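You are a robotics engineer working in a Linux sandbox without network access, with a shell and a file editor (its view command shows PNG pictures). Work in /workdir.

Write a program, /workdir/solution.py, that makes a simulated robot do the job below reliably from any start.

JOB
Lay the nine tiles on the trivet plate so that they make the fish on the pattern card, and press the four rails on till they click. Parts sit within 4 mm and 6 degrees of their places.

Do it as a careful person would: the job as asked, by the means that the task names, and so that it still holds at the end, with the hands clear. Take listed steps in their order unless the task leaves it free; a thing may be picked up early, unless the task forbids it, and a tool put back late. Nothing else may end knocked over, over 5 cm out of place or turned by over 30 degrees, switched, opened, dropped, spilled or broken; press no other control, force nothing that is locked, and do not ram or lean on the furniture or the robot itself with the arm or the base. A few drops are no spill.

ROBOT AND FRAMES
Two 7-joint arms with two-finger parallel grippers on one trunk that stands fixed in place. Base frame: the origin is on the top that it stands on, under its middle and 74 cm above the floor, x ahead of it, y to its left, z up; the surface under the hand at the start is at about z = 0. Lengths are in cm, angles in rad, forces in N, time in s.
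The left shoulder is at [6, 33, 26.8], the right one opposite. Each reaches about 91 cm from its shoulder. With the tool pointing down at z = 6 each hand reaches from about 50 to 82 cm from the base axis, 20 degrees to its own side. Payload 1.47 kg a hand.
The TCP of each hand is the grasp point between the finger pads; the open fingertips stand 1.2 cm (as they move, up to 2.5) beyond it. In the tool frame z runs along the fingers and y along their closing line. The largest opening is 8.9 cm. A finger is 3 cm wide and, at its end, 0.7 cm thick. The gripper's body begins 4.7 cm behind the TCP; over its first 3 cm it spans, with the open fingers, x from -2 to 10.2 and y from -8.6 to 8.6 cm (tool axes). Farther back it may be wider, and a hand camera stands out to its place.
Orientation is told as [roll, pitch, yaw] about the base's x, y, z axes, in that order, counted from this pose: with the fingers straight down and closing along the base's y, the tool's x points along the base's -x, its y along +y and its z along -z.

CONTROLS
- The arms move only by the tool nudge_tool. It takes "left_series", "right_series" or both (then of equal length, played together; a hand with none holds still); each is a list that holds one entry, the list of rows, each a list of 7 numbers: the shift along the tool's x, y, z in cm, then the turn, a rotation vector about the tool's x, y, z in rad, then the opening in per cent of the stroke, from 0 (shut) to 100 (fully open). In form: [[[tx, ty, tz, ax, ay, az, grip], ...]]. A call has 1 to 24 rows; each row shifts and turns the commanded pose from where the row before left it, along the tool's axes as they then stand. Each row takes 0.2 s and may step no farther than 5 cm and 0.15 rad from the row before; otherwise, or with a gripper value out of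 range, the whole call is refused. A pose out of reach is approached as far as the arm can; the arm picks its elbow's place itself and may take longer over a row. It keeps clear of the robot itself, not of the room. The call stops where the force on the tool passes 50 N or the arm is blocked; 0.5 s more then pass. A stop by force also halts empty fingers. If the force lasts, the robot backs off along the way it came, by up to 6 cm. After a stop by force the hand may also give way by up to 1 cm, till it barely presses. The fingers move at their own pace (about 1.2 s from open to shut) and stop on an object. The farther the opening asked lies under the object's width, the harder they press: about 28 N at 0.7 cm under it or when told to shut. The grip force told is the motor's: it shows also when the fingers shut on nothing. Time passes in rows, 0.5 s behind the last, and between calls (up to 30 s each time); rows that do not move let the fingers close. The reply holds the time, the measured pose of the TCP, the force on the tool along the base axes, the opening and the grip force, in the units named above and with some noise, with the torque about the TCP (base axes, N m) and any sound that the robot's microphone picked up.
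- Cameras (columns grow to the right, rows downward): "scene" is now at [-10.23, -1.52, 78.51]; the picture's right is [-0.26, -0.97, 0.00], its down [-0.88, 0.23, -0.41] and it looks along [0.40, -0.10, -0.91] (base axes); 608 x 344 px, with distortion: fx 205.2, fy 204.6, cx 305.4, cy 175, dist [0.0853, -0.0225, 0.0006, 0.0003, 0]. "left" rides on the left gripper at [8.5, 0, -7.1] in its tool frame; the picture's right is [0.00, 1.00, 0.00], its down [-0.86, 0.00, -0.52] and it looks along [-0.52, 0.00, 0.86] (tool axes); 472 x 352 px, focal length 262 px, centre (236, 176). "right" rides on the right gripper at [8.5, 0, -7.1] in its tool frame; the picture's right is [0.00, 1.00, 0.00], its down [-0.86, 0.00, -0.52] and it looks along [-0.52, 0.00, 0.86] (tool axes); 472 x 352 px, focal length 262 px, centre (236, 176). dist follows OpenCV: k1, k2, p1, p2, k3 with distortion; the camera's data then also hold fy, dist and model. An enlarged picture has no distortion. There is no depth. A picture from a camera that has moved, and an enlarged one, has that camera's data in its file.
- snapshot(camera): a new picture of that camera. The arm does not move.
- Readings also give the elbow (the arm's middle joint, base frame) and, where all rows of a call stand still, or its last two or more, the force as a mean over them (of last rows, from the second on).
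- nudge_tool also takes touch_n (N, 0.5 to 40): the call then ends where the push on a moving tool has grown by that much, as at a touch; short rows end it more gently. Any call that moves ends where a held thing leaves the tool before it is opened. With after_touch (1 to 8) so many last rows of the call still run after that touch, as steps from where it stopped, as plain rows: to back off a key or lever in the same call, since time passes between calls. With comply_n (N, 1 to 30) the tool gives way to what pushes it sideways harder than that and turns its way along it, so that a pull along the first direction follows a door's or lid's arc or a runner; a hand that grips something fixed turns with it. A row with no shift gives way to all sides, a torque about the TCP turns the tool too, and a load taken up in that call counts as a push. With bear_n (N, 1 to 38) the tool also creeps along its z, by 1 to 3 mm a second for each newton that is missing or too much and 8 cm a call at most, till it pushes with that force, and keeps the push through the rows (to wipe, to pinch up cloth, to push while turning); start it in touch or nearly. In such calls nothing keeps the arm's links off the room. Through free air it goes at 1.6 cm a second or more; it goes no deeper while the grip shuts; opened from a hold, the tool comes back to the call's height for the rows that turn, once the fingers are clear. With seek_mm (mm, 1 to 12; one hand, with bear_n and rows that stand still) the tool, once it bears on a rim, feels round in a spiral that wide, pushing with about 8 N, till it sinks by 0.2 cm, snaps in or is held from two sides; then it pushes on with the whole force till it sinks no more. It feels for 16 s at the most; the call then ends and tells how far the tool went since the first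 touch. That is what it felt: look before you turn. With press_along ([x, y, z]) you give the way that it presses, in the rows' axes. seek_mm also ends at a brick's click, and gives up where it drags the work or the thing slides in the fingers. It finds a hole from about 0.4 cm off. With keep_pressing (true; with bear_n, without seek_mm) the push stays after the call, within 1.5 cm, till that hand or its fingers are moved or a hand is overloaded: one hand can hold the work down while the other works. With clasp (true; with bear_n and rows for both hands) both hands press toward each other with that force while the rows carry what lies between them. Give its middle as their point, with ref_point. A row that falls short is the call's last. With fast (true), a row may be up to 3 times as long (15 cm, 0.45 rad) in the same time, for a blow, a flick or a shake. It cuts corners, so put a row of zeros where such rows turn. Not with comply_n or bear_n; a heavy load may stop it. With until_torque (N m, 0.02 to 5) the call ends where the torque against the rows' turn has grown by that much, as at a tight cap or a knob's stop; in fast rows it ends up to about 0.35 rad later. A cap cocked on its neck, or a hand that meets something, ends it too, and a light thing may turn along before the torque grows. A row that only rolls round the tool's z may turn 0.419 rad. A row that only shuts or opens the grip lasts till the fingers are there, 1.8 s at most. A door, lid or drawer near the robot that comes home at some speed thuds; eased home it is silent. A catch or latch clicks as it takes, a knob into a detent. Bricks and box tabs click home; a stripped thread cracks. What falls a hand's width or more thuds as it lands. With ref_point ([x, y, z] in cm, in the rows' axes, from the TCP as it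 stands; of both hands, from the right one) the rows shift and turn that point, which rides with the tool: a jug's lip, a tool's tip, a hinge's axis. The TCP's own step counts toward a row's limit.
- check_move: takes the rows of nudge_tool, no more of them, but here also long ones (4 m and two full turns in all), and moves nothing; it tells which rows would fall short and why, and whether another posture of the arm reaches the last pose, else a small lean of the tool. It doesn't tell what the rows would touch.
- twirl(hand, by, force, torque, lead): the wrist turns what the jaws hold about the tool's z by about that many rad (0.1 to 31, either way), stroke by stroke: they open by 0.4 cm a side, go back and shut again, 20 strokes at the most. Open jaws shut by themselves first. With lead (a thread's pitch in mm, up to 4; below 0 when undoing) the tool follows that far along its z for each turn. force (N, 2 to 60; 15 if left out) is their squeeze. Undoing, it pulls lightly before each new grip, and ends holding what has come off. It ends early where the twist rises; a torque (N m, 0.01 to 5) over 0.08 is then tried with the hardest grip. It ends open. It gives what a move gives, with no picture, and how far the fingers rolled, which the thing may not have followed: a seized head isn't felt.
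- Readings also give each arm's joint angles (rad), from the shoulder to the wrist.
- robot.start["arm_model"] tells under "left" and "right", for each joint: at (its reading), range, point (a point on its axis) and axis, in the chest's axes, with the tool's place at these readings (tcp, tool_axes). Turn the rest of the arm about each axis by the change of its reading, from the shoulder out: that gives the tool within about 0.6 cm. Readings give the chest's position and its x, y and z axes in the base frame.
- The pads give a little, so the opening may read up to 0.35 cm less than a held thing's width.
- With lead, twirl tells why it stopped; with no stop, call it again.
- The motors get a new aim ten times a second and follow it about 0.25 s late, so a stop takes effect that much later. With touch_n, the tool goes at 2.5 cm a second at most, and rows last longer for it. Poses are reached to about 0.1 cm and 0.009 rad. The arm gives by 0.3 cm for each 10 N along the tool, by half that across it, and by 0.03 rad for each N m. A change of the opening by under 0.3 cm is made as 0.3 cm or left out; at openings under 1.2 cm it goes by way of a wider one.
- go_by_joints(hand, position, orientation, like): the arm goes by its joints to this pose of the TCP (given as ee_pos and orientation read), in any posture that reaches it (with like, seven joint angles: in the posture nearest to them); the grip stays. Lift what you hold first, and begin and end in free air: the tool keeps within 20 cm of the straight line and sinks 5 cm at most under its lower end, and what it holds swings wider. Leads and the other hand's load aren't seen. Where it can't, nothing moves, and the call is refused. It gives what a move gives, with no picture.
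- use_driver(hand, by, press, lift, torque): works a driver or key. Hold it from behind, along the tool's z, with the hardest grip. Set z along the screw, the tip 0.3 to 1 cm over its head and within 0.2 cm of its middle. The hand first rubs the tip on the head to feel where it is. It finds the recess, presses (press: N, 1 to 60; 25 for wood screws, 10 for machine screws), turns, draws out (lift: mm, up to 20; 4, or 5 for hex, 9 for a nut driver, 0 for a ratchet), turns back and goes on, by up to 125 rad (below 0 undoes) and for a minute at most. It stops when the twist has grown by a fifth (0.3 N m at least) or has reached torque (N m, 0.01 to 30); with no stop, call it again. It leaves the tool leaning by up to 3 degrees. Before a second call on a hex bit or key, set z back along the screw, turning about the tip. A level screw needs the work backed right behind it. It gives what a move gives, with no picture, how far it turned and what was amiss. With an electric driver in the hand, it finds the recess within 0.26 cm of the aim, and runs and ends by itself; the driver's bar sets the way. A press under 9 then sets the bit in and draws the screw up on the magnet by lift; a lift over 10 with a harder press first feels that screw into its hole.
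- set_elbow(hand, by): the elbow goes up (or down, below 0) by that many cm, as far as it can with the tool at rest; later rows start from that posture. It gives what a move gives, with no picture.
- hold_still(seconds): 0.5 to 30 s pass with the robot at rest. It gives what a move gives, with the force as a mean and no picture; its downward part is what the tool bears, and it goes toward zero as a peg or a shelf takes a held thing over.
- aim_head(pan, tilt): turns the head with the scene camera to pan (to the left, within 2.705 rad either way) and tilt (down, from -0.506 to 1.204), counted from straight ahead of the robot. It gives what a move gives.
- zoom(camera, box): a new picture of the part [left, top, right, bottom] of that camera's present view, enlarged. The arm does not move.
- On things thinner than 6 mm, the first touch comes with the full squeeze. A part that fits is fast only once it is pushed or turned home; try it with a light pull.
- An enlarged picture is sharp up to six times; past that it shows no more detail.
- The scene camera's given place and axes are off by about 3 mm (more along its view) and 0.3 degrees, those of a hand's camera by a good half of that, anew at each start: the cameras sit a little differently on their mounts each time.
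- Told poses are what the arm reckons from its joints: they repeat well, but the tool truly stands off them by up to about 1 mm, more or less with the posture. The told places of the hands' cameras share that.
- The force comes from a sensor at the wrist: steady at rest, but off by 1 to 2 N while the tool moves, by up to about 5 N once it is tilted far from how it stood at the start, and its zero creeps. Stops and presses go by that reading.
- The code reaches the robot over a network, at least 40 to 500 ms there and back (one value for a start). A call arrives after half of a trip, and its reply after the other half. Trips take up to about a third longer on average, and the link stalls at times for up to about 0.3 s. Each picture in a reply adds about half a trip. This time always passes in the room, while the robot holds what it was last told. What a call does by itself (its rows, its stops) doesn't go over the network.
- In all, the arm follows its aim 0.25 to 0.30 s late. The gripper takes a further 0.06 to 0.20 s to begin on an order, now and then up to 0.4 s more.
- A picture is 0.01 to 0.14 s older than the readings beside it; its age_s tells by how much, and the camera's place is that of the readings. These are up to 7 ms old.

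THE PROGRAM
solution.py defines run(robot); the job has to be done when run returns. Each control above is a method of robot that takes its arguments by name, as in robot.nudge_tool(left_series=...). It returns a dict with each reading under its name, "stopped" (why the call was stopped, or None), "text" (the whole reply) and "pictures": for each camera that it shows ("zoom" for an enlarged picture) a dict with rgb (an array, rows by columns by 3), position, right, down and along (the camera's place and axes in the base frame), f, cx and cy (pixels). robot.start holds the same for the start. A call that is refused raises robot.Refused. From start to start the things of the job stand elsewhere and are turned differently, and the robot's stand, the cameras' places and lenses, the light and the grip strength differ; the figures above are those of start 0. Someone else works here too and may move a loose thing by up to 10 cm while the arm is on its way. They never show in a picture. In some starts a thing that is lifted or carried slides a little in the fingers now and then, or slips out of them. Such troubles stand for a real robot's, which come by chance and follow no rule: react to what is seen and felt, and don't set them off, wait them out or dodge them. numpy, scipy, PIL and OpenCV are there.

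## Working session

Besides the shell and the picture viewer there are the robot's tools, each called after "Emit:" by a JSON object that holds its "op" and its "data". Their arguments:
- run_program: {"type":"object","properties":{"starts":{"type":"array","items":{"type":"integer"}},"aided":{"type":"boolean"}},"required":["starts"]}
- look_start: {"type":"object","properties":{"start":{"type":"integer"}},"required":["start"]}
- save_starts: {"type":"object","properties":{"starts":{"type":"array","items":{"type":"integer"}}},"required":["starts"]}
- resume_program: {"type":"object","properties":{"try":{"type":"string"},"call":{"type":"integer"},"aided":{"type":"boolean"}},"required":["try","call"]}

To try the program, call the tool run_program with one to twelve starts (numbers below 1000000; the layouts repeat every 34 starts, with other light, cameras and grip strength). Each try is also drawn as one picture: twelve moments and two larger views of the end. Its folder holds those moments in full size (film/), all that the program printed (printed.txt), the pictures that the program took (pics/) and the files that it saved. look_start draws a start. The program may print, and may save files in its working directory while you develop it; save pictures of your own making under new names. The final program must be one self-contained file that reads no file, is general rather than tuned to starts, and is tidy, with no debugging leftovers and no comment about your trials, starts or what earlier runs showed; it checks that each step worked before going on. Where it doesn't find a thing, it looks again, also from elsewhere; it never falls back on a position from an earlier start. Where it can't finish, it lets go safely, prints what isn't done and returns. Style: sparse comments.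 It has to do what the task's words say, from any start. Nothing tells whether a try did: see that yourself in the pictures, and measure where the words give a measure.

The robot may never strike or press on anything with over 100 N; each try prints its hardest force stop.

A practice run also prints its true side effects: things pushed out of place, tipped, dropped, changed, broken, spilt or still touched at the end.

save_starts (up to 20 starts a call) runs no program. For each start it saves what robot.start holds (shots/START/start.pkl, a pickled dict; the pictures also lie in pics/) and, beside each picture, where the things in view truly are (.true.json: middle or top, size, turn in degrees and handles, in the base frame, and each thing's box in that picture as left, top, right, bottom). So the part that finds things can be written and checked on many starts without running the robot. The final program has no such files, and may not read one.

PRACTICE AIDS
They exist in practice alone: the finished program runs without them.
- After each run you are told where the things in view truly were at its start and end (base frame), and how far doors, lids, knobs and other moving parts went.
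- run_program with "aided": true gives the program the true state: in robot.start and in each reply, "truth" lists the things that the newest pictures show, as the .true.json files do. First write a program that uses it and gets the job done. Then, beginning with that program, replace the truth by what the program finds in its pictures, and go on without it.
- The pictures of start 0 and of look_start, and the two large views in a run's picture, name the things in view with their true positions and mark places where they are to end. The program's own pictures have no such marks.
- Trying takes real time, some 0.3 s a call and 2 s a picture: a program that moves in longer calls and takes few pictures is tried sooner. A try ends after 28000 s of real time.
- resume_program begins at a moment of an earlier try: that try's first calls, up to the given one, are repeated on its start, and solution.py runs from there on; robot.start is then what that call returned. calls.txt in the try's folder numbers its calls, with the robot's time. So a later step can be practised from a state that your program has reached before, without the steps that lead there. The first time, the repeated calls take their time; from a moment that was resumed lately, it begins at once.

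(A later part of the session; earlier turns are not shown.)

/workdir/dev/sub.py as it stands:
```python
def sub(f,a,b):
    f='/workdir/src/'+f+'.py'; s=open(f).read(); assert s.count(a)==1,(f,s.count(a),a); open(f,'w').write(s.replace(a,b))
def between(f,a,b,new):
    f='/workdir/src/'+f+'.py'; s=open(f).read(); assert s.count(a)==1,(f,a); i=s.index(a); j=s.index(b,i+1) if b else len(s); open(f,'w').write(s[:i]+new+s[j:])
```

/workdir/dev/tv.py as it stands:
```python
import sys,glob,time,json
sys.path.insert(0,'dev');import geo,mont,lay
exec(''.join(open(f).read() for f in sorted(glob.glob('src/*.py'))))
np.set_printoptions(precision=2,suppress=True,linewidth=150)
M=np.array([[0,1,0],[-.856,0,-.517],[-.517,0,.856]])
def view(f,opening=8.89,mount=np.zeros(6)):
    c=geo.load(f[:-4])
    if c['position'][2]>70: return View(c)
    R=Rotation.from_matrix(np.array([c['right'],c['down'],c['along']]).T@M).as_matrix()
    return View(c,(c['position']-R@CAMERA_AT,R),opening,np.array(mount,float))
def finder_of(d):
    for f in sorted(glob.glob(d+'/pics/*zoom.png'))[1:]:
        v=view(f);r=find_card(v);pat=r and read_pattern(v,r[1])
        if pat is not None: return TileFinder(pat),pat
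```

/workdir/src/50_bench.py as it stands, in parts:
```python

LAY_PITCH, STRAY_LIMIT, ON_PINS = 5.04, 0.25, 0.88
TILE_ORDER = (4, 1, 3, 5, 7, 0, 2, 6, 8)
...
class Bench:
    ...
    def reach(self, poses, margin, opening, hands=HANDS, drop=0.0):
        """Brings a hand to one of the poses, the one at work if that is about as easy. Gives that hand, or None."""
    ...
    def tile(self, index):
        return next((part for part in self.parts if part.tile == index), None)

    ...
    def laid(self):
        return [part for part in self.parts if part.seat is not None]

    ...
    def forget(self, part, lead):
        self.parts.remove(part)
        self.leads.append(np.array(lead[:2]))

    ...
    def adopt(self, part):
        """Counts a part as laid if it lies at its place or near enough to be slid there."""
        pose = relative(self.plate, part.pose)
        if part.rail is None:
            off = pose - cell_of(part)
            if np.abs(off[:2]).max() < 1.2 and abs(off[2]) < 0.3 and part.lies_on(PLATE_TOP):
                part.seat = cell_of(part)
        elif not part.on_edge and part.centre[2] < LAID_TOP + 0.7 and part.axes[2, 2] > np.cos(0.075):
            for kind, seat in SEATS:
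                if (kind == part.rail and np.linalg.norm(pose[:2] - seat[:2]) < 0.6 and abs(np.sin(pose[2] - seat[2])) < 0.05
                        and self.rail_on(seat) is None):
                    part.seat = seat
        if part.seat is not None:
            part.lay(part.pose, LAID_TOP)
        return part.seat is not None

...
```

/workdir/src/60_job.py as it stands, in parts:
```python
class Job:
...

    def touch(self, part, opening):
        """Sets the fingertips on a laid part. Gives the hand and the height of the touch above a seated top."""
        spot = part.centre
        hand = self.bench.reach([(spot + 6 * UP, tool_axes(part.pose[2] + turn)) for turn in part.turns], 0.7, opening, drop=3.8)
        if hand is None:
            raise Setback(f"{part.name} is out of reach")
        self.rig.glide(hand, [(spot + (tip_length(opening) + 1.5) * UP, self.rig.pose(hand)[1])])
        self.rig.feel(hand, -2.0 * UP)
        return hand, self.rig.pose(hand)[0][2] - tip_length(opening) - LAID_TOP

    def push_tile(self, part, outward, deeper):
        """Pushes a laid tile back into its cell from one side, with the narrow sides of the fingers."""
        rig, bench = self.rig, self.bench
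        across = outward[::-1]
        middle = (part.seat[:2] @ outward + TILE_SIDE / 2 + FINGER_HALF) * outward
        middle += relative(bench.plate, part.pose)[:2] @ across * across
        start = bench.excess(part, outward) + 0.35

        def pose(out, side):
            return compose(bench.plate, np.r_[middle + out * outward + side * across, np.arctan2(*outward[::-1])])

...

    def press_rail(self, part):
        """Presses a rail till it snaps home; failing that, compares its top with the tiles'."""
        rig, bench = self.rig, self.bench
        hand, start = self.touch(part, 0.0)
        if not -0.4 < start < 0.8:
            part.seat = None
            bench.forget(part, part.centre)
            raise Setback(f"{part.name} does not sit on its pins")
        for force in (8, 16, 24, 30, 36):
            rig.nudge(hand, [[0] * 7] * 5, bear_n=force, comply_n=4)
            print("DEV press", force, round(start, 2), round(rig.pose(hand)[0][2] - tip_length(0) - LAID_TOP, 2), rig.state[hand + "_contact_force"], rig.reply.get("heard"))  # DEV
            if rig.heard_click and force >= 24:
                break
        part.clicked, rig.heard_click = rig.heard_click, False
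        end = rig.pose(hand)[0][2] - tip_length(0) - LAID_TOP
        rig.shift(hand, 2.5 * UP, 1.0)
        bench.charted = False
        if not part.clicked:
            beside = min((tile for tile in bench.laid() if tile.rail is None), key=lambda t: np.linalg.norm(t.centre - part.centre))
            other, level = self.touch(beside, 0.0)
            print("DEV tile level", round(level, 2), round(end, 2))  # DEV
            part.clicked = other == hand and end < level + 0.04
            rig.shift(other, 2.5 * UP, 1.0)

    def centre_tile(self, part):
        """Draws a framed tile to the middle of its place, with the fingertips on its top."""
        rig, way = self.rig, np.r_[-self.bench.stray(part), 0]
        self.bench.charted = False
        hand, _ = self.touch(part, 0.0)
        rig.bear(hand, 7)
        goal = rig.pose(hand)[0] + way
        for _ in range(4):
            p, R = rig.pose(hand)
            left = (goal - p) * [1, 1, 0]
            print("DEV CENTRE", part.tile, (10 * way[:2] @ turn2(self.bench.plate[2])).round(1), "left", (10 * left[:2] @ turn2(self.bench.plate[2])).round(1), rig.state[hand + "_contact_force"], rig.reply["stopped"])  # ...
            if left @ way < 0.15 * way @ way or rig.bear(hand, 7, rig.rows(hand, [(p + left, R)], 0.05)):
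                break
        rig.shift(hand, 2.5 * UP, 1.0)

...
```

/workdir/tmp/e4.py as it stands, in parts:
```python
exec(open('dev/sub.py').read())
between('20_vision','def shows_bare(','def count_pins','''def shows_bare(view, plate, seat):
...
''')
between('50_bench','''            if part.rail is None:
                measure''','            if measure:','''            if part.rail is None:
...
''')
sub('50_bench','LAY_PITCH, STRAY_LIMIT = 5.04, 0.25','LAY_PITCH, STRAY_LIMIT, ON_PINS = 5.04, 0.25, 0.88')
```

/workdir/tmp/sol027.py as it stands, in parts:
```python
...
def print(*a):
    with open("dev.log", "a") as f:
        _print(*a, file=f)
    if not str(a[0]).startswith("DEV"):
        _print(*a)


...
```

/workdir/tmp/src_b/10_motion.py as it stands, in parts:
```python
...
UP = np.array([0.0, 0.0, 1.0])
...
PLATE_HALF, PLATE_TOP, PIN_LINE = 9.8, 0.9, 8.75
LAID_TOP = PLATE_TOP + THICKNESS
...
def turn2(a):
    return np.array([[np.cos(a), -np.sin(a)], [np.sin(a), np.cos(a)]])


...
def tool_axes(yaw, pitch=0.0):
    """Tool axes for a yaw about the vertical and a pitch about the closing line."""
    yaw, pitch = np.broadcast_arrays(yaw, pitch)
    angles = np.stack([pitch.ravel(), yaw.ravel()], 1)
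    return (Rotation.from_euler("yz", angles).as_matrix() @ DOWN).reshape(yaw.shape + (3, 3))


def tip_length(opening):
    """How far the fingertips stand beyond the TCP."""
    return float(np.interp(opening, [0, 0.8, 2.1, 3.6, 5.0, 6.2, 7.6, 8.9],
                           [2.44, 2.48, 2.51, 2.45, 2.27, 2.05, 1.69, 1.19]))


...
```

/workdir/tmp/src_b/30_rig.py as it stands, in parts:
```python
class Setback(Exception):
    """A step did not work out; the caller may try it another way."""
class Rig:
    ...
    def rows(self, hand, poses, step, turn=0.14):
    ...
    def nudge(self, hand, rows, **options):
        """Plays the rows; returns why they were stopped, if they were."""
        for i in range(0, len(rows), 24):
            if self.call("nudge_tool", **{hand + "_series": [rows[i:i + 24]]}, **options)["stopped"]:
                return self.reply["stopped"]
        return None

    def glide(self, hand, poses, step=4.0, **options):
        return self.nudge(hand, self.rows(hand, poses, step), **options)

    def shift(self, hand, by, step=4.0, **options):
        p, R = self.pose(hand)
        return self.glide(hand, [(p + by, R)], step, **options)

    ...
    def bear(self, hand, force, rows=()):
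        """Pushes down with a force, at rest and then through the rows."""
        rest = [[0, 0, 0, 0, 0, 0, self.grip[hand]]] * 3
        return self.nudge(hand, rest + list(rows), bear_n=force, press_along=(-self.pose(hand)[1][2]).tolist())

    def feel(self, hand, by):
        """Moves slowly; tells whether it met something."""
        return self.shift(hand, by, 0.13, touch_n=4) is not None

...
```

Emit:
{"op": "run_program", "data": {"starts": [111,112,84,77,118,46]}}

```text
start 111: the program ran to its end; ended at 705 s after 407 calls; force stops 0; side effects: none; picture: runs/037_start111/film.png
truly, at the start (base frame, cm): trivet plate middle [41.5, -15.1, 1.0], turned -53.0 degrees; sgraffito tile middle [42.4, -51.8, 0.6], turned 33.0 degrees; sgraffito tile middle [11.0, -4.9, 0.6], turned 177.0 degrees; sgraffito tile middle [25.1, -5.9, 0.6], turned -62.0 degrees; sgraffito tile middle [54.5, -40.9, 0.6], turned 174.0 degrees; sgraffito tile middle [21.4, -20.0, 0.6], turned -48.0 degrees; sgraffito tile middle [59.6, -21.5, 0.6], turned 11.0 degrees; sgraffito tile middle [33.5, -38.5, 0.6], turned -12.0 degrees; sgraffito tile middle [9.5, 7.6, 0.6], turned 112.0 degrees; sgraffito tile middle [22.7, -34.9, 0.6], turned 117.0 degrees; long rail middle [23.5, 7.4, 0.6], turned -46.0 degrees; short rail middle [27.6, 12.4, 0.6], turned -124.0 degrees; long rail middle [49.0, -34.7, 0.6], turned -126.0 degrees; short rail middle [63.7, -38.5, 0.6], turned 37.0 degrees; pattern card middle [63.1, -2.5, 13.3], turned -44.0 degrees
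truly, at the end (base frame, cm): trivet plate middle [41.5, -15.1, 1.0], turned -53.0 degrees; sgraffito tile middle [41.1, -9.1, 1.5], turned -53.0 degrees; sgraffito tile middle [44.1, -13.2, 1.5], turned -53.0 degrees; sgraffito tile middle [47.2, -17.1, 1.5], turned -53.0 degrees; sgraffito tile middle [37.1, -12.1, 1.5], turned -53.0 degrees; sgraffito tile middle [40.1, -16.2, 1.5], turned -53.0 degrees; sgraffito tile middle [43.2, -20.1, 1.5], turned -53.0 degrees; sgraffito tile middle [33.1, -15.1, 1.5], turned -53.0 degrees; sgraffito tile middle [36.0, -19.1, 1.5], turned -53.0 degrees; sgraffito tile middle [39.1, -23.1, 1.5], turned -52.0 degrees; long rail middle [47.1, -10.9, 1.5], turned -53.0 degrees; short rail middle [34.8, -9.2, 1.5], turned -53.0 degrees; long rail middle [33.1, -21.4, 1.5], turned -53.0 degrees; short rail middle [45.4, -23.1, 1.5], turned -53.0 degrees
The fish is laid and the four rails are pressed on.

start 112: the program ran to its end; ended at 856 s after 431 calls; force stops 0; side effects: none; picture: runs/037_start112/film.png
truly, at the start (base frame, cm): trivet plate middle [35.8, -20.0, 1.0], turned -90.0 degrees; sgraffito tile middle [29.4, 4.4, 0.6], turned 115.0 degrees; sgraffito tile middle [28.3, 17.9, 0.6], turned 44.0 degrees; sgraffito tile middle [35.1, -42.7, 0.6], turned 28.0 degrees; sgraffito tile middle [25.1, -4.7, 0.6], turned 98.0 degrees; sgraffito tile middle [34.3, -59.4, 0.6], turned 34.0 degrees; sgraffito tile middle [17.0, -23.7, 0.6], turned -172.0 degrees; sgraffito tile middle [9.6, 2.2, 0.6], turned 28.0 degrees; sgraffito tile middle [16.6, -9.2, 0.6], turned 58.0 degrees; long rail middle [38.8, 16.0, 0.6], turned -96.0 degrees; short rail middle [57.6, 5.7, 0.6], turned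 -72.0 degrees; long rail middle [35.0, -34.1, 0.6], turned -10.0 degrees; short rail middle [43.4, -47.1, 0.6], turned -18.0 degrees; pattern card middle [64.5, -24.1, 13.3], turned -85.0 degrees
truly, at the end (base frame, cm): trivet plate middle [35.8, -20.0, 1.0], turned -90.0 degrees; sgraffito tile middle [39.0, -15.0, 1.5], turned -90.0 degrees; sgraffito tile middle [38.9, -20.0, 1.5], turned -90.0 degrees; sgraffito tile middle [39.1, -25.0, 1.5], turned -90.0 degrees; sgraffito tile middle [33.9, -15.0, 1.5], turned -91.0 degrees; sgraffito tile middle [33.9, -20.0, 1.5], turned -90.0 degrees; sgraffito tile middle [34.1, -25.1, 1.5], turned -90.0 degrees; sgraffito tile middle [28.9, -14.9, 1.5], turned -91.0 degrees; sgraffito tile middle [28.9, -20.0, 1.5], turned -90.0 degrees; sgraffito tile middle [28.9, -25.0, 1.5], turned -89.0 degrees; long rail middle [42.8, -20.0, 1.5], turned -90.0 degrees; short rail middle [34.0, -11.2, 1.5], turned -90.0 degrees; long rail middle [25.3, -20.0, 1.5], turned 90.0 degrees; short rail middle [34.0, -28.7, 1.5], turned 90.0 degrees
Setback: a short rail is not in the fingers.
The fish is laid and the four rails are pressed on.

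start 84: the program ran to its end; ended at 886 s after 458 calls; force stops 0; side effects: none; picture: runs/037_start84/film.png
truly, at the start (base frame, cm): trivet plate middle [38.9, 24.0, 1.0], turned -93.0 degrees; sgraffito tile middle [28.6, -15.1, 0.6], turned 89.0 degrees; sgraffito tile middle [16.7, 23.8, 0.6], turned -125.0 degrees; sgraffito tile middle [56.1, -9.7, 0.6], turned -23.0 degrees; sgraffito tile middle [21.3, 31.7, 0.6], turned 101.0 degrees; sgraffito tile middle [30.3, -2.9, 0.6], turned -108.0 degrees; sgraffito tile middle [18.1, 3.9, 0.6], turned -38.0 degrees; sgraffito tile middle [32.2, 49.1, 0.6], turned -84.0 degrees; long rail middle [39.2, 49.0, 0.6], turned 82.0 degrees; short rail middle [48.0, 48.0, 0.6], turned 155.0 degrees; long rail middle [40.2, -9.9, 0.6], turned -72.0 degrees; short rail middle [49.6, -0.4, 0.6], turned 3.0 degrees; pattern card middle [65.3, 17.3, 13.3], turned -89.0 degrees
truly, at the end (base frame, cm): trivet plate middle [38.9, 24.0, 1.0], turned -93.0 degrees; sgraffito tile middle [42.4, 29.0, 1.5], turned -93.0 degrees; sgraffito tile middle [42.2, 24.0, 1.5], turned -93.0 degrees; sgraffito tile middle [41.9, 19.0, 1.5], turned -93.0 degrees; sgraffito tile middle [37.4, 29.3, 1.5], turned -93.0 degrees; sgraffito tile middle [37.2, 24.3, 1.5], turned -93.0 degrees; sgraffito tile middle [36.9, 19.3, 1.5], turned -92.0 degrees; sgraffito tile middle [32.4, 29.4, 1.5], turned -93.0 degrees; sgraffito tile middle [32.2, 24.4, 1.5], turned -93.0 degrees; sgraffito tile middle [31.9, 19.3, 1.5], turned -93.0 degrees; long rail middle [28.4, 24.6, 1.5], turned 87.0 degrees; short rail middle [37.6, 32.8, 1.5], turned 87.0 degrees; long rail middle [45.9, 23.6, 1.5], turned -93.0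 degrees; short rail middle [36.7, 15.4, 1.5], turned 87.0 degrees
The fish is laid and the four rails are pressed on.

start 77: the program ran to its end; ended at 689 s after 389 calls; force stops 0; side effects: none; picture: runs/037_start77/film.png
truly, at the start (base frame, cm): trivet plate middle [41.5, -15.1, 1.0], turned -53.0 degrees; sgraffito tile middle [42.4, -51.8, 0.6], turned 33.0 degrees; sgraffito tile middle [11.0, -4.9, 0.6], turned 177.0 degrees; sgraffito tile middle [25.1, -5.9, 0.6], turned -62.0 degrees; sgraffito tile middle [54.5, -40.9, 0.6], turned 174.0 degrees; sgraffito tile middle [21.4, -20.0, 0.6], turned -48.0 degrees; sgraffito tile middle [59.6, -21.5, 0.6], turned 11.0 degrees; sgraffito tile middle [33.5, -38.5, 0.6], turned -12.0 degrees; sgraffito tile middle [9.5, 7.6, 0.6], turned 112.0 degrees; sgraffito tile middle [22.7, -34.9, 0.6], turned 117.0 degrees; long rail middle [23.5, 7.4, 0.6], turned -46.0 degrees; short rail middle [27.6, 12.4, 0.6], turned -124.0 degrees; long rail middle [49.0, -34.7, 0.6], turned -126.0 degrees; short rail middle [63.7, -38.5, 0.6], turned 37.0 degrees; pattern card middle [63.1, -2.5, 13.3], turned -44.0 degrees
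truly, at the end (base frame, cm): trivet plate middle [41.5, -15.1, 1.0], turned -53.0 degrees; sgraffito tile middle [41.1, -9.1, 1.5], turned -53.0 degrees; sgraffito tile middle [44.1, -13.1, 1.5], turned -53.0 degrees; sgraffito tile middle [47.2, -17.1, 1.5], turned -53.0 degrees; sgraffito tile middle [37.1, -12.2, 1.5], turned -53.0 degrees; sgraffito tile middle [40.1, -16.1, 1.5], turned -53.0 degrees; sgraffito tile middle [43.2, -20.1, 1.5], turned -53.0 degrees; sgraffito tile middle [33.1, -15.2, 1.5], turned -53.0 degrees; sgraffito tile middle [36.2, -19.2, 1.5], turned -53.0 degrees; sgraffito tile middle [39.2, -23.2, 1.5], turned -53.0 degrees; long rail middle [47.1, -10.9, 1.5], turned -53.0 degrees; short rail middle [34.8, -9.2, 1.5], turned -53.0 degrees; long rail middle [33.1, -21.4, 1.5], turned -53.0 degrees; short rail middle [45.4, -23.1, 1.5], turned -53.0 degrees
Setback: tile 9 is not in the fingers.
The fish is laid and the four rails are pressed on.

start 118: the program ran to its end; ended at 684 s after 409 calls; force stops 0; side effects: none; picture: runs/037_start118/film.png
truly, at the start (base frame, cm): trivet plate middle [38.9, 24.0, 1.0], turned -93.0 degrees; sgraffito tile middle [28.6, -15.1, 0.6], turned 89.0 degrees; sgraffito tile middle [16.7, 23.8, 0.6], turned -125.0 degrees; sgraffito tile middle [56.1, -9.7, 0.6], turned -23.0 degrees; sgraffito tile middle [21.3, 31.7, 0.6], turned 101.0 degrees; sgraffito tile middle [30.3, -2.9, 0.6], turned -108.0 degrees; sgraffito tile middle [18.1, 3.9, 0.6], turned -38.0 degrees; sgraffito tile middle [32.2, 49.1, 0.6], turned -84.0 degrees; long rail middle [39.2, 49.0, 0.6], turned 82.0 degrees; short rail middle [48.0, 48.0, 0.6], turned 155.0 degrees; long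 rail middle [40.2, -9.9, 0.6], turned -72.0 degrees; short rail middle [49.6, -0.4, 0.6], turned 3.0 degrees; pattern card middle [65.3, 17.3, 13.3], turned -89.0 degrees
truly, at the end (base frame, cm): trivet plate middle [38.9, 24.0, 1.0], turned -93.0 degrees; sgraffito tile middle [42.5, 28.9, 1.5], turned -93.0 degrees; sgraffito tile middle [42.1, 23.8, 1.5], turned -93.0 degrees; sgraffito tile middle [41.9, 18.8, 1.5], turned -93.0 degrees; sgraffito tile middle [37.5, 29.1, 1.5], turned -93.0 degrees; sgraffito tile middle [37.1, 24.1, 1.5], turned -93.0 degrees; sgraffito tile middle [36.9, 19.1, 1.5], turned -93.0 degrees; sgraffito tile middle [32.5, 29.4, 1.5], turned -93.0 degrees; sgraffito tile middle [32.1, 24.4, 1.5], turned -93.0 degrees; sgraffito tile middle [31.8, 19.4, 1.5], turned -92.0 degrees; long rail middle [28.4, 24.6, 1.5], turned 87.0 degrees; short rail middle [37.6, 32.8, 1.5], turned 87.0 degrees; long rail middle [45.9, 23.6, 1.5], turned -93.0 degrees; short rail middle [36.7, 15.4, 1.5], turned 87.0 degrees
Setback: tile 8 is not in the fingers.
The fish is laid and the four rails are pressed on.

start 46: the program ran to its end; ended at 685 s after 414 calls; force stops 0; side effects: none; picture: runs/037_start46/film.png
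truly, at the start (base frame, cm): trivet plate middle [36.0, 17.9, 1.0], turned 51.0 degrees; sgraffito tile middle [22.3, 34.2, 0.6], turned -102.0 degrees; sgraffito tile middle [66.6, 29.5, 0.6], turned -170.0 degrees; sgraffito tile middle [-3.3, 23.5, 0.6], turned 113.0 degrees; sgraffito tile middle [44.5, 41.5, 0.6], turned -49.0 degrees; sgraffito tile middle [24.8, -15.6, 0.6], turned -6.0 degrees; sgraffito tile middle [17.9, 9.6, 0.6], turned -179.0 degrees; sgraffito tile middle [41.6, 50.5, 0.6], turned 65.0 degrees; long rail middle [52.7, 33.0, 0.6], turned -166.0 degrees; short rail middle [65.2, 43.7, 0.6], turned -130.0 degrees; long rail middle [19.4, -0.3, 0.6], turned -123.0 degrees; short rail middle [18.6, -9.6, 0.6], turned 136.0 degrees; pattern card middle [54.4, -2.3, 13.3], turned -136.0 degrees
truly, at the end (base frame, cm): trivet plate middle [36.0, 17.9, 1.0], turned 51.0 degrees; sgraffito tile middle [30.3, 16.0, 1.5], turned 51.0 degrees; sgraffito tile middle [33.5, 19.9, 1.5], turned 51.0 degrees; sgraffito tile middle [36.6, 23.8, 1.5], turned 51.0 degrees; sgraffito tile middle [34.2, 12.9, 1.5], turned 51.0 degrees; sgraffito tile middle [37.4, 16.8, 1.5], turned 51.0 degrees; sgraffito tile middle [40.6, 20.7, 1.5], turned 51.0 degrees; sgraffito tile middle [38.1, 9.7, 1.5], turned 51.0 degrees; sgraffito tile middle [41.3, 13.6, 1.5], turned 51.0 degrees; sgraffito tile middle [44.4, 17.5, 1.5], turned 51.0 degrees; long rail middle [44.2, 11.3, 1.5], turned -129.0 degrees; short rail middle [42.9, 23.6, 1.5], turned -129.0 degrees; long rail middle [30.6, 22.3, 1.5], turned -129.0 degrees; short rail middle [31.9, 10.0, 1.5], turned -129.0 degrees
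The fish is laid and the four rails are pressed on.
```

```bash
cd /workdir && for d in runs/037_*; do echo == $d; grep -E "DEV (lowered .* \[|eased|press 8|BARE|mount|SETBACK|tile level)" $d/dev.log | sed 's/DEV //; s/  */ /g' | cut -c1-110 | grep -v "^press 8 0.1[0-9]* "; done
```

```text
== runs/037_start111
mount left 4 [ 2.616e-01 -1.390e-02 -8.750e-02 9.000e-04 1.000e-04 0.000e+00] [ 40.191 -16.299 -0.928]
mount right 4 [ 0.0054 0.0374 0.0992 -0.0011 -0.002 -0.0002] [ 40.122 -16.136 -0.925]
lowered 0.69 0.06 0 0 [-0.8, 0.5, 0.7]
lowered 0.78 0.06 0 0 [-0.6, 0.3, 0.8]
lowered 1.15 0.1 0 0 [-0.5, 0.0, 0.7]
lowered 0.55 0.1 0.07 0 [-1.0, 0.1, 0.9]
lowered 0.96 0.1 0 0 [-0.8, -0.2, 0.8]
eased 0.72 out/along [ 0.4 -0.6] [-2.1, -0.2, 7.7] None
== runs/037_start112
mount right 4 [ 2.305e-01 -3.580e-02 -5.108e-01 2.000e-04 -3.400e-03 2.000e-04] [ 34.013 -20.054 -1.567]
mount left 4 [ 0.2905 0.1067 -0.1875 -0.0012 0. -0.0005] [ 34.132 -20.073 -1.57 ]
SETBACK a short rail is not in the fingers 503.1 
lowered 0.68 0.08 0 0 [0.4, 0.3, 0.8]
lowered 0.92 0.1 0 0 [-0.4, 0.2, -0.4]
eased 0.72 out/along [-0.1 -0.2] [-1.3, -1.8, 8.9] None
lowered 1.12 0.1 0 0 [-0.7, 0.2, 0.7]
eased 0.7 out/along [0.4 0.3] [-3.2, -0.6, 8.4] None
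press 8 0.79 0.79 [-0.4, -1.7, 6.1] None
tile level 0.0 0.65
press 8 0.8 0.77 [-0.6, -1.7, 6.1] None
tile level -0.01 0.66
lowered 0.71 0.1 0 0 [-0.8, 0.2, 0.1]
== runs/037_start118
mount right 4 [ 0.2026 0.0578 -0.0934 -0.0008 -0.0018 -0.0003] [37.057 24.111 -1.622]
mount left 4 [ 2.646e-01 3.230e-02 -3.191e-01 -2.000e-04 8.000e-04 -2.000e-04] [37.113 24.079 -1.621]
SETBACK tile 8 is not in the fingers 269.0 
lowered 1.01 0.09 0 0 [-0.9, -0.4, 0.0]
eased 0.63 out/along [0.2 0.2] [-2.3, 0.8, 9.4] None
press 8 0.09 0.08 [-2.3, 0.5, 7.9] None
lowered 0.68 0.06 0 0 [-0.9, 0.3, 0.7]
lowered 1.15 0.1 0 0 [-1.2, 0.4, 0.7]
lowered 0.7 0.1 0.07 0 [-1.0, 0.3, 0.8]
press 8 0.09 0.08 [-1.9, 2.1, 8.3] None
lowered 1.01 0.1 0 0 [-0.8, 0.5, 0.0]
eased 0.69 out/along [ 0.1 -0.1] [-1.2, 1.5, 8.4] None
press 8 0.08 0.06 [-3.8, 1.1, 7.9] None
== runs/037_start46
mount left 4 [ 0.1602 0.082 -0.2058 -0.0014 -0.0016 -0.0004] [37.327 16.778 0.89 ]
mount right 4 [ 0.0817 -0.0337 -0.0634 0.0002 -0.0004 0.0002] [37.483 16.607 0.897]
lowered 0.76 0.06 0 0 [0.0, 0.1, -0.2]
lowered 1.06 0.06 0 0 [-0.9, -0.2, -0.5]
eased 0.78 out/along [0.5 0. ] [-2.2, 1.0, 9.9] None
press 8 0.09 0.08 [-1.4, 1.0, 6.7] None
lowered 0.77 0.1 0 0 [-0.2, 0.1, 0.2]
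lowered 0.75 0.1 0 0 [0.2, -0.7, 0.4]
== runs/037_start77
mount left 4 [ 0.0863 0.1222 0.0007 -0.0015 -0.0028 -0.0006] [ 40.113 -16.105 -0.927]
mount right 4 [ 9.170e-02 -1.890e-02 1.628e-01 1.600e-03 -4.000e-04 1.000e-04] [ 39.985 -16.157 -0.924]
SETBACK tile 9 is not in the fingers 382.5 
lowered 0.94 0.1 0 0 [0.3, -0.7, 0.1]
eased 0.69 out/along [ 0.4 -0.8] [-1.7, -1.8, 9.2] None
lowered 0.94 0.06 0 0 [0.7, -0.5, -0.4]
eased 0.58 out/along [0.4 0.2] [-0.6, -0.1, 9.1] None
lowered 1.14 0.1 0 0 [0.3, -0.3, 0.0]
lowered 0.74 0.1 0.07 0 [0.4, -0.1, 0.4]
lowered 0.95 0.1 0 0 [0.5, -0.3, -0.4]
eased 0.68 out/along [ 0.2 -0. ] [1.1, -0.4, 6.0] None
== runs/037_start84
mount right 4 [ 0.078 -0.1691 0.0403 0.0014 -0.0018 0.0008] [37.011 24.121 -1.623]
mount left 4 [ 0.0038 -0.0102 0.1965 0.0002 -0.0024 0. ] [37.152 24.152 -1.625]
lowered 0.71 0.07 0 0 [-0.6, 0.4, 0.5]
lowered 0.99 0.09 0 0 [1.0, 0.1, -0.7]
eased 0.64 out/along [0.6 0.1] [-1.3, 0.1, 9.4] None
lowered 0.74 0.1 0 0 [0.0, 0.2, -0.2]
press 8 0.77 0.74 [-1.2, -2.0, 7.7] None
tile level -0.05 0.62
lowered 0.66 0.1 0 0 [-0.3, 0.0, 0.6]
```

```bash
cd /workdir && grep -n -B8 -A26 "press 8 0.79" runs/037_start112/dev.log | sed 's/DEV //; s/  */ /g' | cut -c1-290;  grep -n -B4 -A16 "press 8 0.77" runs/037_start84/dev.log | sed 's/DEV //; s/  */ /g' | cut -c1-290; ls runs/037_start112/pics | grep png | tail -12 | tr '\n' ' ';  ls runs/037_start84/pics | grep png | tail -12 | tr '\n' ' '
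```

```text
123-refind [-0.38 -0.23 0. ] 0.0 [0. 0.]
124-gripped 2.08 27.3 [ 0.04 -0. 0.04] depth 0.66
125-plate [-0.1 1.7 -0. ] [28. 0.] 21 -0.04
126-held 1.0 [-0.05 -0.05 -0. ] [-0. 0. 0.3] [1. 0.]
127-lowered 1.12 0.1 0 0 [-0.7, 0.2, 0.7]
128-eased 0.7 out/along [0.4 0.3] [-3.2, -0.6, 8.4] None
129-plate [ 0.7 -1.1 0. ] [ 8. 38.] 40 0.06
130-chart 6:[-0.8 -0.5 0.3] 8:[ 0.2 -0.4 0.1] 4:[0.5 0.1 0.4] 1:[ 0. 1.1 -0. ] 2:[0.6 0.7 0.3] None:[ 0. -0. 0.] 5:[1.2 0.1 0.3] 3:[-0.2 0.6 0. ] None:[ 0.6 -0.3 -0.1] 7:[-0.4 -0.3 0.2] 0:[-0.5 1. 0.1] None:[-0.7 -0.4 0.2]
131:press 8 0.79 0.79 [-0.4, -1.7, 6.1] None
132-press 16 0.79 0.77 [-1.5, -0.1, 14.2] None
133-press 24 0.79 0.7 [-3.5, 0.4, 21.9] None
134-press 30 0.79 0.67 [-3.3, 0.8, 27.2] None
135-press 36 0.79 0.65 [-2.9, 2.5, 33.9] None
136-tile level 0.0 0.65
137-plate [ 0.2 0.1 -0. ] [ 8. 38.] 40 0.03
138-chart 6:[-0.9 -0.4 0.3] 8:[ 0.2 -0.4 0.3] 4:[0.5 0.2 0.2] 1:[0. 1.1 0. ] 2:[0.8 0.7 0.3] None:[-0. -0. 0.] 5:[1.1 0.1 0.3] 3:[-0.2 0.6 0.1] None:[ 0.8 -0.4 -0.1] 7:[-0.4 -0.1 0.2] 0:[-0.5 1. 0.1] None:[-0.7 -0.4 0.2]
139-press 8 0.8 0.77 [-0.6, -1.7, 6.1] None
140-press 16 0.8 0.74 [-1.3, -0.4, 14.1] None
141-press 24 0.8 0.73 [-1.8, 0.5, 18.8] None
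142-press 30 0.8 0.69 [-4.2, 0.9, 30.0] None
143-press 36 0.8 0.66 [-4.9, 0.4, 36.3] None
144-tile level -0.01 0.66
145-plate [-0.1 0. 0. ] [ 8. 37.] 42 0.01
146-chart 6:[-0.9 -0.4 0.3] 8:[ 0.2 -0.3 0.2] 4:[0.5 0.3 0.3] 1:[ 0.1 1.1 -0. ] 2:[0.8 0.7 0.3] None:[ 0.8 -1.6 0.1] 5:[1.3 0.1 0.3] 3:[-0.2 0.6 0.1] None:[ 0.7 -0.3 -0.1] 7:[-0.5 0. 0.2] 0:[-0.4 1. 0.1] None:[-0.7 -0.5 0.1]
147-press 8 0.13 0.12 [-1.0, 1.5, 5.5] None
148-press 16 0.13 0.11 [-4.6, -0.7, 16.1] None
149-heard snap nudge_tool 749.9
150-press 24 0.13 -0.01 [-5.9, 0.3, 25.0] snap
151-plate [-0. 0. -0.] [ 8. 38.] 42 0.02
152-chart 6:[-0.8 -0.3 0.2] 8:[ 0.2 -0.3 0.1] 4:[0.5 0.3 0.3] 1:[ 0.1 1.1 -0. ] 2:[0.7 0.7 0.3] None:[-0.2 -1.5 0.1] 5:[1.3 0.2 0.3] 3:[-0.1 0.7 0. ] None:[ 0.8 -0.4 0. ] 7:[-0.4 0. 0.2] 0:[-0.5 1. 0.1] None:[-0.6 -0.6 0.1]
153-plate [-0.6 -1.3 -0. ] [12. 5.] 9 -0.01
154-PUSH tile 2 right [0. 1.] excess 0.12 aim -0.02 0.0 2.8 room 0.48 cam out True
155-pushed [-0.2 0.2] -0.0 None [0.9, 0.2, 0.2]
156-plate [0. 0.9 0. ] [13. 43.] 42 -0.02
157-chart 6:[-0.9 -0.9 -1.1] 8:[ 0.3 -0.6 1.5] 4:[ 0.5 -1.3 0.1] 1:[ 0.1 -1.3 0.2] 2:[0.4 0.7 0.3] None:[0. 0.5 0. ] 5:[0.7 0.5 0.3] 3:[-0.2 -0.8 -1.3] None:[ 1.2 -0.4 0.5] 7:[-0.4 -1.3 0.1] 0:[-0.2 1.1 0.2] None:[-0.8 -0.3 0.3]
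133-held 1.0 [-0. -0.09 0. ] [ 0.2 -0. -0.5] [0.8 0.2]
134-lowered 0.74 0.1 0 0 [0.0, 0.2, -0.2]
135-plate [-0.2 -0.6 0.1] [ 8. 38.] 40 0.01
136-chart 0:[-1.7 1.9 -0.1] 3:[-2. 1.3 0.2] 5:[-1.4 0.8 0.1] 6:[-0.8 0.8 -0.2] 4:[-1.8 1.5 0. ] None:[ 0.4 -0.3 0.1] 8:[ 0.7 0. -0.7] None:[-0.4 -0.4 -0.2] None:[0. 0. 0.] 2:[-1. 1.3 -0.1] 1:[-1.5 2.5 -0. ] 7:[-0.6 -0.6 -0.2]
137:press 8 0.77 0.74 [-1.2, -2.0, 7.7] None
138-press 16 0.77 0.73 [-3.1, -0.6, 15.7] None
139-press 24 0.77 0.71 [-2.4, 1.9, 21.7] None
140-press 30 0.77 0.64 [-2.0, 1.1, 27.9] None
141-press 36 0.77 0.62 [-1.6, 2.7, 35.4] None
142-tile level -0.05 0.62
143-plate [ 0.1 0. -0. ] [ 8. 38.] 42 -0.0
144-chart 0:[-1.7 1.9 -0.1] 3:[-2.1 1.3 0.1] 5:[-1.5 0.7 0.1] 6:[-0.8 0.8 -0.2] 4:[-1.8 1.5 0.1] None:[ 0.4 -0.4 0.1] 8:[ 0.7 0. -0.5] None:[-0.5 -0.5 -0.2] None:[ 0.4 -1.7 -0.1] 2:[-1. 1.3 -0.1] 1:[-1.5 2.5 0. ] 7:[-0.5 0.1 -0.2]
145-press 8 0.12 0.11 [-0.8, 1.3, 5.6] None
146-press 16 0.12 0.1 [-2.1, 3.1, 13.5] None
147-heard snap nudge_tool 758.6
148-press 24 0.12 -0.02 [-3.2, 3.1, 23.0] snap
149-plate [ 0.1 0. -0. ] [ 8. 38.] 42 0.02
150-chart 0:[-1.7 1.9 -0.1] 3:[-2.1 1.3 0.2] 5:[-1.3 0.8 0.1] 6:[-0.8 0.8 -0.1] 4:[-1.8 1.5 -0. ] None:[ 0.5 -0.4 0.2] 8:[ 0.9 -0. -0.7] None:[-0.5 -0.5 -0.1] None:[-0.2 -1.2 -0.1] 2:[-1.1 1.4 -0.1] 1:[-1.4 2.5 -0. ] 7:[-0.4 0.1 -0.2]
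151-plate [-0.5 -1.5 0. ] [12. 9.] 8 -0.01
152-PUSH tile 2 left [0. 1.] excess 0.25 aim -0.02 0.0 2.8 room 0.48 cam out True
153-pushed [0.6 0.7] 0.09 None [1.2, 0.1, 0.3]
373_right.png 393_right.png 413_right.png 426_right.png 429_right.png 437_right.png 440_right.png 449_right.png 453_right.png 458_right.png 466_right.png 479_right.png 432_left.png 445_left.png 448_left.png 456_left.png 459_left.png 468_left.png 471_left.png 479_left.png 482_left.png 488_left.png 495_left.png 507_left.png 
```

```bash
cd /workdir && ls runs/037_start112/pics | grep png | tail -16 | tr '\n' ' '; P=runs/037_start112/pics; python - <<'E'
import cv2,glob,numpy as np
fs=sorted(glob.glob('/workdir/runs/037_start112/pics/*_right.png'))[-13:-9]
print(fs)
ims=[cv2.resize(cv2.imread(f)[20:260,90:400],None,fx=2.2,fy=2.2,interpolation=cv2.INTER_CUBIC) for f in fs]
cv2.imwrite('/workdir/tmp/m.png',np.vstack([np.hstack(ims[:2]),np.hstack(ims[2:])]))
E
```

```text
344_right.png 356_right.png 359_right.png 365_right.png 373_right.png 393_right.png 413_right.png 426_right.png 429_right.png 437_right.png 440_right.png 449_right.png 453_right.png 458_right.png 466_right.png 479_right.png ['/workdir/runs/037_start112/pics/365_right.png', '/workdir/runs/037_start112/pics/373_right.png', '/workdir/runs/037_start112/pics/393_right.png', '/workdir/runs/037_start112/pics/413_right.png']
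```

View /workdir/tmp/m.png

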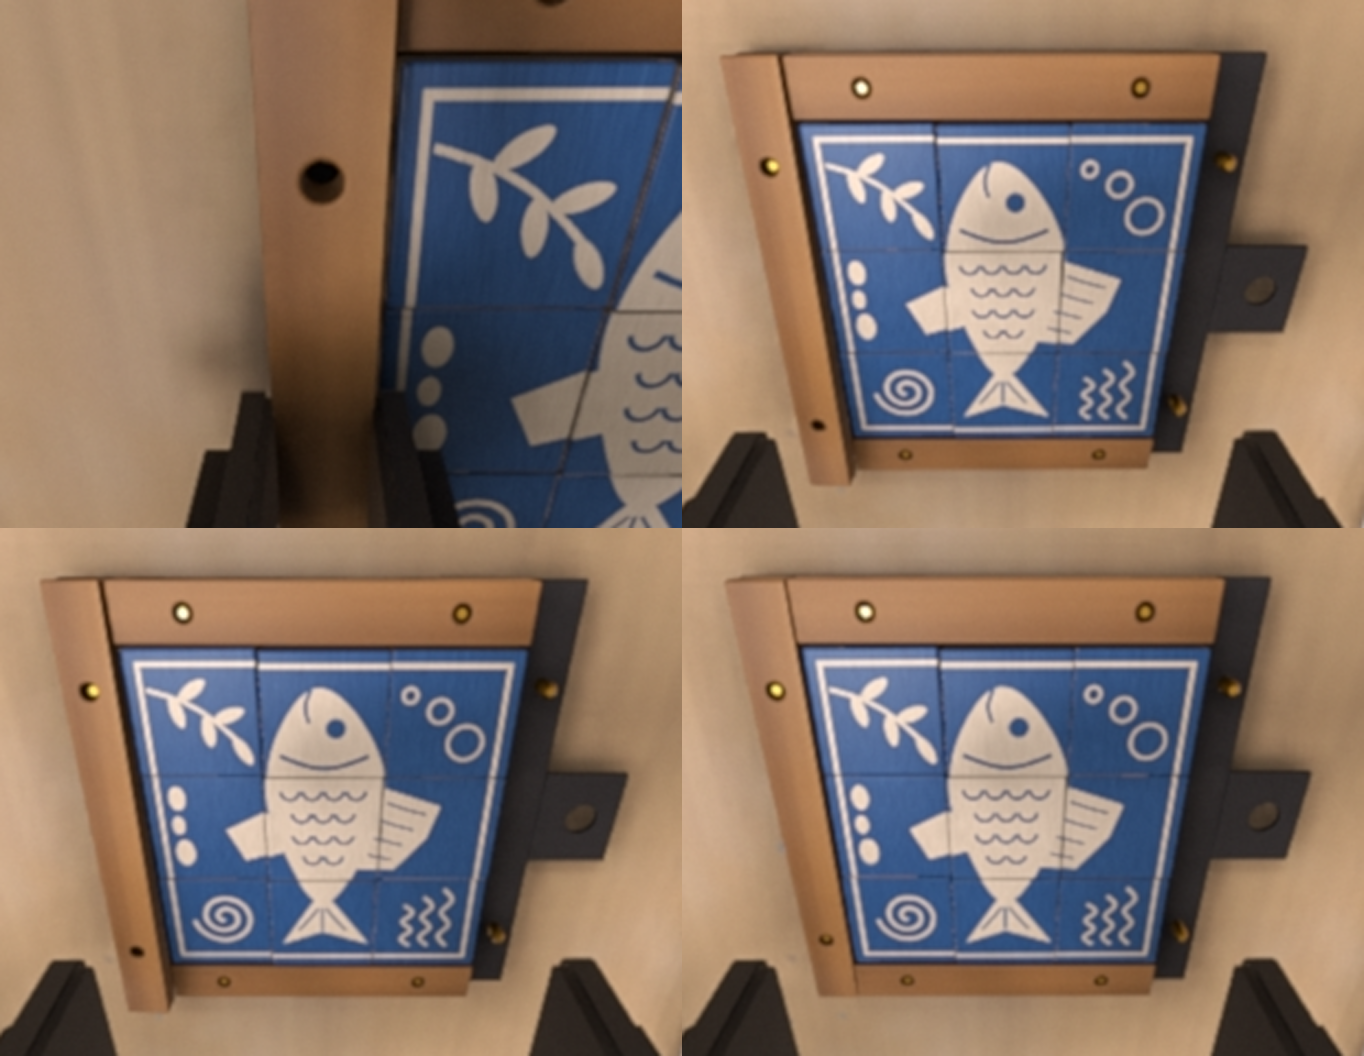

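```bash
cd /workdir && ls dev; cat dev/shift.py; cat dev/resume.py 2>/dev/null; awk '$1>=318 && $1<=345' runs/037_start112/calls.txt | tr '\n' ';'; echo; grep -n "t [0-9.]*$" runs/037_start112/dev.log | tail -4;  grep -n "t [0-9.]*$" runs/037_start84/dev.log | tail -4
```

```text
baretest.py
base.py
build.sh
e1.py
e2.py
e3.py
e4.py
e5.py
e6.py
e7.py
e8.py
e9.py
final_dev.py
geo.py
kin.py
lay.py
layouts.py
laystat.py
log.py
maps.py
measure.py
mont.py
mounttest.py
pics.py
plantest.py
pushes.py
pushtest.py
replay.py
shift.py
slides.py
stray.py
sub.py
sum.sh
tv.py
unused.py
waytest.py


_take = Job.take
_state = {}


def _shifted_take(self, part, plan):
    bench = self.bench
    if not _state:
        rng = np.random.default_rng(int(abs(self.rig.robot.start["left_ee_pos"][0] * 1000 + self.rig.robot.start["right_ee_pos"][1] * 777)))
        _state["at"] = {0: 1, int(rng.integers(1, 4)): 1, int(rng.integers(5, 9)): 1, int(rng.integers(9, 13)): 1}
        _state["rng"] = rng
    if _state["at"].pop(len(bench.laid()), 0):
        rng = _state["rng"]
        d = np.r_[rng.choice([1.0, 2.5, 5.0, 9.0]) * unit(rng.uniform(0, 6.3)), rng.normal(0, 0.08)]
        print("DEV SHIFT found", len(bench.laid()), d.round(2), self.rig.state["t"])
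        bench.move_plate(bench.plate + d)
    return _take(self, part, plan)


Job.take = _shifted_take
318 646.3 s nudge_tool;319 651.4 s nudge_tool;320 651.7 s snapshot;321 653.4 s nudge_tool;322 655.5 s nudge_tool;323 657.9 s nudge_tool;324 659.8 s nudge_tool;325 661.2 s nudge_tool;326 663.2 s nudge_tool;327 665.1 s go_by_joints;328 665.4 s snapshot;329 668.8 s nudge_tool;330 670.8 s go_by_joints;331 671.8 s nudge_tool;332 674.5 s nudge_tool;333 676.4 s nudge_tool;334 678.2 s nudge_tool;335 680.1 s nudge_tool;336 681.9 s nudge_tool;337 683.8 s nudge_tool;338 685.3 s nudge_tool;339 686.4 s nudge_tool;340 688.4 s go_by_joints;341 689.4 s nudge_tool;342 693.2 s nudge_tool;343 694.7 s nudge_tool;344 695.8 s nudge_tool;345 698.0 s nudge_tool;
93:DEV plan a short rail [53.2  9.   1.2] ('left', 1.1, 5.1, 0) t 516.1
107:DEV plan a short rail [ 43.7 -46.9   1.2] ('right', 1.6, 7.8, 0) t 568.0
122:DEV plan a long rail [ 35.3 -33.9   1.2] ('right', 3.3, 3.7, 0) t 634.3
163:DEV plan a long rail [39.  16.   1.2] ('right', 1.2, 7.8, 0) t 795.9
90:DEV plan a short rail [47.6 48.   1.2] ('left', 1.1, 7.8, 0) t 526.4
114:DEV plan a short rail [49.4 -0.4  1.2] ('left', 2.9, 2.7, 0) t 620.6
129:DEV plan a long rail [38.8 49.   1.2] ('left', 2.8, 4.5, 0) t 676.8
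166:DEV plan a long rail [40.1 -9.9  1.2] ('left', 1.2, 5.8, 0) t 824.8
```

```bash
cd /workdir && cat dev/replay.py | head -30; awk '$1>=340 && $1<=375' runs/037_start84/calls.txt | tr '\n' ';'; cat > tmp/e5.py <<'E'
exec(open('dev/sub.py').read())
between('60_job','    def press_rail(','    def centre_tile','''    def tip_height(self, hand):
        """How far the shut fingertips stand above a seated top."""
        return self.rig.pose(hand)[0][2] - tip_length(0) - LAID_TOP

    def rock_rail(self, hand, outward):
        """Rocks a rail that is caught at one end with the fingertips on its top, till it drops on both pins."""
        rig, middle = self.rig, self.rig.pose(hand)[0]
        for out in (0.15, -0.15, 0.3, -0.3, 0.45, -0.45):
            if self.tip_height(hand) < DROPPED:
                return
            p, R = rig.pose(hand)
            rig.bear(hand, 6, rig.rows(hand, [(np.r_[middle[:2] + out * outward, p[2]], R)], 0.05))
            rig.bear(hand, 6)
            print("DEV rocked", out, round((rig.pose(hand)[0] - middle)[:2] @ outward, 2), round(self.tip_height(hand), 2), rig.state[hand + "_contact_force"], rig.reply["stopped"])  # DEV

    def press_rail(self, part):
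        """Presses a rail till it snaps home; failing that, compares its top with the tiles'."""
        rig, bench = self.rig, self.bench
        hand = self.touch(part)
        bench.charted = False
        start = self.tip_height(hand)  # DEV
        self.rock_rail(hand, turn2(bench.plate[2]) @ part.seat[:2] / PIN_LINE)
        if abs(self.tip_height(hand)) > DROPPED:
            part.seat = None
            bench.forget(part, part.centre)
            raise Setback(f"{part.name} does not sit on its pins")
        for force in (8, 16, 24, 30, 36):
            rig.nudge(hand, [[0] * 7] * 5, bear_n=force, comply_n=4)
            print("DEV press", force, round(start, 2), round(self.tip_height(hand), 2), rig.state[hand + "_contact_force"], rig.reply.get("heard"))  # DEV
            if rig.heard_click and force >= 24:
                break
        part.clicked, rig.heard_click = rig.heard_click, False
        end = self.tip_height(hand)
        rig.shift(hand, 2.5 * UP, 1.0)
        if not part.clicked:
            beside = min((tile for tile in bench.laid() if tile.rail is None), key=lambda t: np.linalg.norm(t.centre - part.centre))
            other = self.touch(beside)
            print("DEV tile level", round(self.tip_height(other), 2), round(end, 2))  # DEV
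            part.clicked = other == hand and end < self.tip_height(other) + 0.04
            rig.shift(other, 2.5 * UP, 1.0)

''')
between('60_job','    def touch(','    def push_tile','''    def touch(self, part):
        """Sets the shut fingertips on a laid part. Gives the hand."""
        spot = part.centre
        hand = self.bench.reach([(spot + 6 * UP, tool_axes(part.pose[2] + turn)) for turn in part.turns], 0.7, 0.0, drop=3.8)
        if hand is None:
            raise Setback(f"{part.name} is out of reach")
        self.rig.glide(hand, [(spot + (tip_length(0) + 1.5) * UP, self.rig.pose(hand)[1])])
        self.rig.feel(hand, -2.0 * UP)
        return hand

''')
sub('60_job','hand, _ = self.touch(part, 0.0)','hand = self.touch(part)')
sub('50_bench','LAY_PITCH, STRAY_LIMIT, ON_PINS = 5.04, 0.25, 0.88','LAY_PITCH, STRAY_LIMIT = 5.04, 0.25\nON_PINS, DROPPED = 0.88, 0.4')
sub('50_bench','part.centre[2] < LAID_TOP + 0.7 and','part.centre[2] < LAID_TOP + DROPPED and')
E
python tmp/e5.py; grep -n "touch(" src/*.py
```

```text
exec(open('dev/tv.py').read())
d=sys.argv[1];s=int(d.split('start')[1])%34;lim=int(sys.argv[2])
F,pat=finder_of(d)
th=lay.things(s);tiles=[lay.pose(t) for t in th if 'tile' in t['name']];rails=[lay.pose(t) for t in th if 'rail' in t['name']]
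print(len(tiles),len(rails))
seen=set();rs=set()
for f in sorted(glob.glob(d+'/pics/*.png'))[3:lim]:
    if 'scene' in f: continue
    v=view(f);o=''
    for i,c,a,m in F.all(v):
        e=min(np.linalg.norm(c[:2]-t[:2]) for t in tiles);seen.add(i+1)
        o+=f' T{i+1}'+(f'!{c.round(1)}{m:.2f}' if e>1.5 else '')
    for k,c,a in find_rails(v):
        e=[np.linalg.norm(c[:2]-t[:2]) for t in rails];rs.add(int(np.argmin(e)));o+=f' R{np.argmin(e)}'+('!' if min(e)>1.5 else '')
    print(f.split('/')[-1],v.position.round(0),o)
print('tiles',sorted(seen),'rails',rs)
340 660.8 s nudge_tool;341 664.4 s nudge_tool;342 666.4 s nudge_tool;343 668.3 s nudge_tool;344 670.3 s nudge_tool;345 671.8 s nudge_tool;346 673.0 s nudge_tool;347 675.4 s nudge_tool;348 676.8 s go_by_joints;349 677.2 s snapshot;350 680.5 s nudge_tool;351 682.7 s go_by_joints;352 683.1 s snapshot;353 684.8 s nudge_tool;354 688.1 s nudge_tool;355 689.7 s nudge_tool;356 694.9 s nudge_tool;357 695.3 s snapshot;358 697.1 s nudge_tool;359 698.2 s nudge_tool;360 701.1 s nudge_tool;361 702.7 s nudge_tool;362 704.0 s nudge_tool;363 706.2 s nudge_tool;364 707.8 s go_by_joints;365 708.2 s snapshot;366 711.6 s nudge_tool;367 713.2 s go_by_joints;368 714.3 s nudge_tool;369 717.1 s nudge_tool;370 719.1 s nudge_tool;371 721.0 s nudge_tool;372 723.0 s nudge_tool;373 724.9 s nudge_tool;374 726.8 s nudge_tool;375 728.4 s nudge_tool;src/60_job.py:310:    def touch(self, part):
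src/60_job.py:398:        hand = self.touch(part)
src/60_job.py:416:            other = self.touch(beside)
src/60_job.py:425:        hand = self.touch(part)
```

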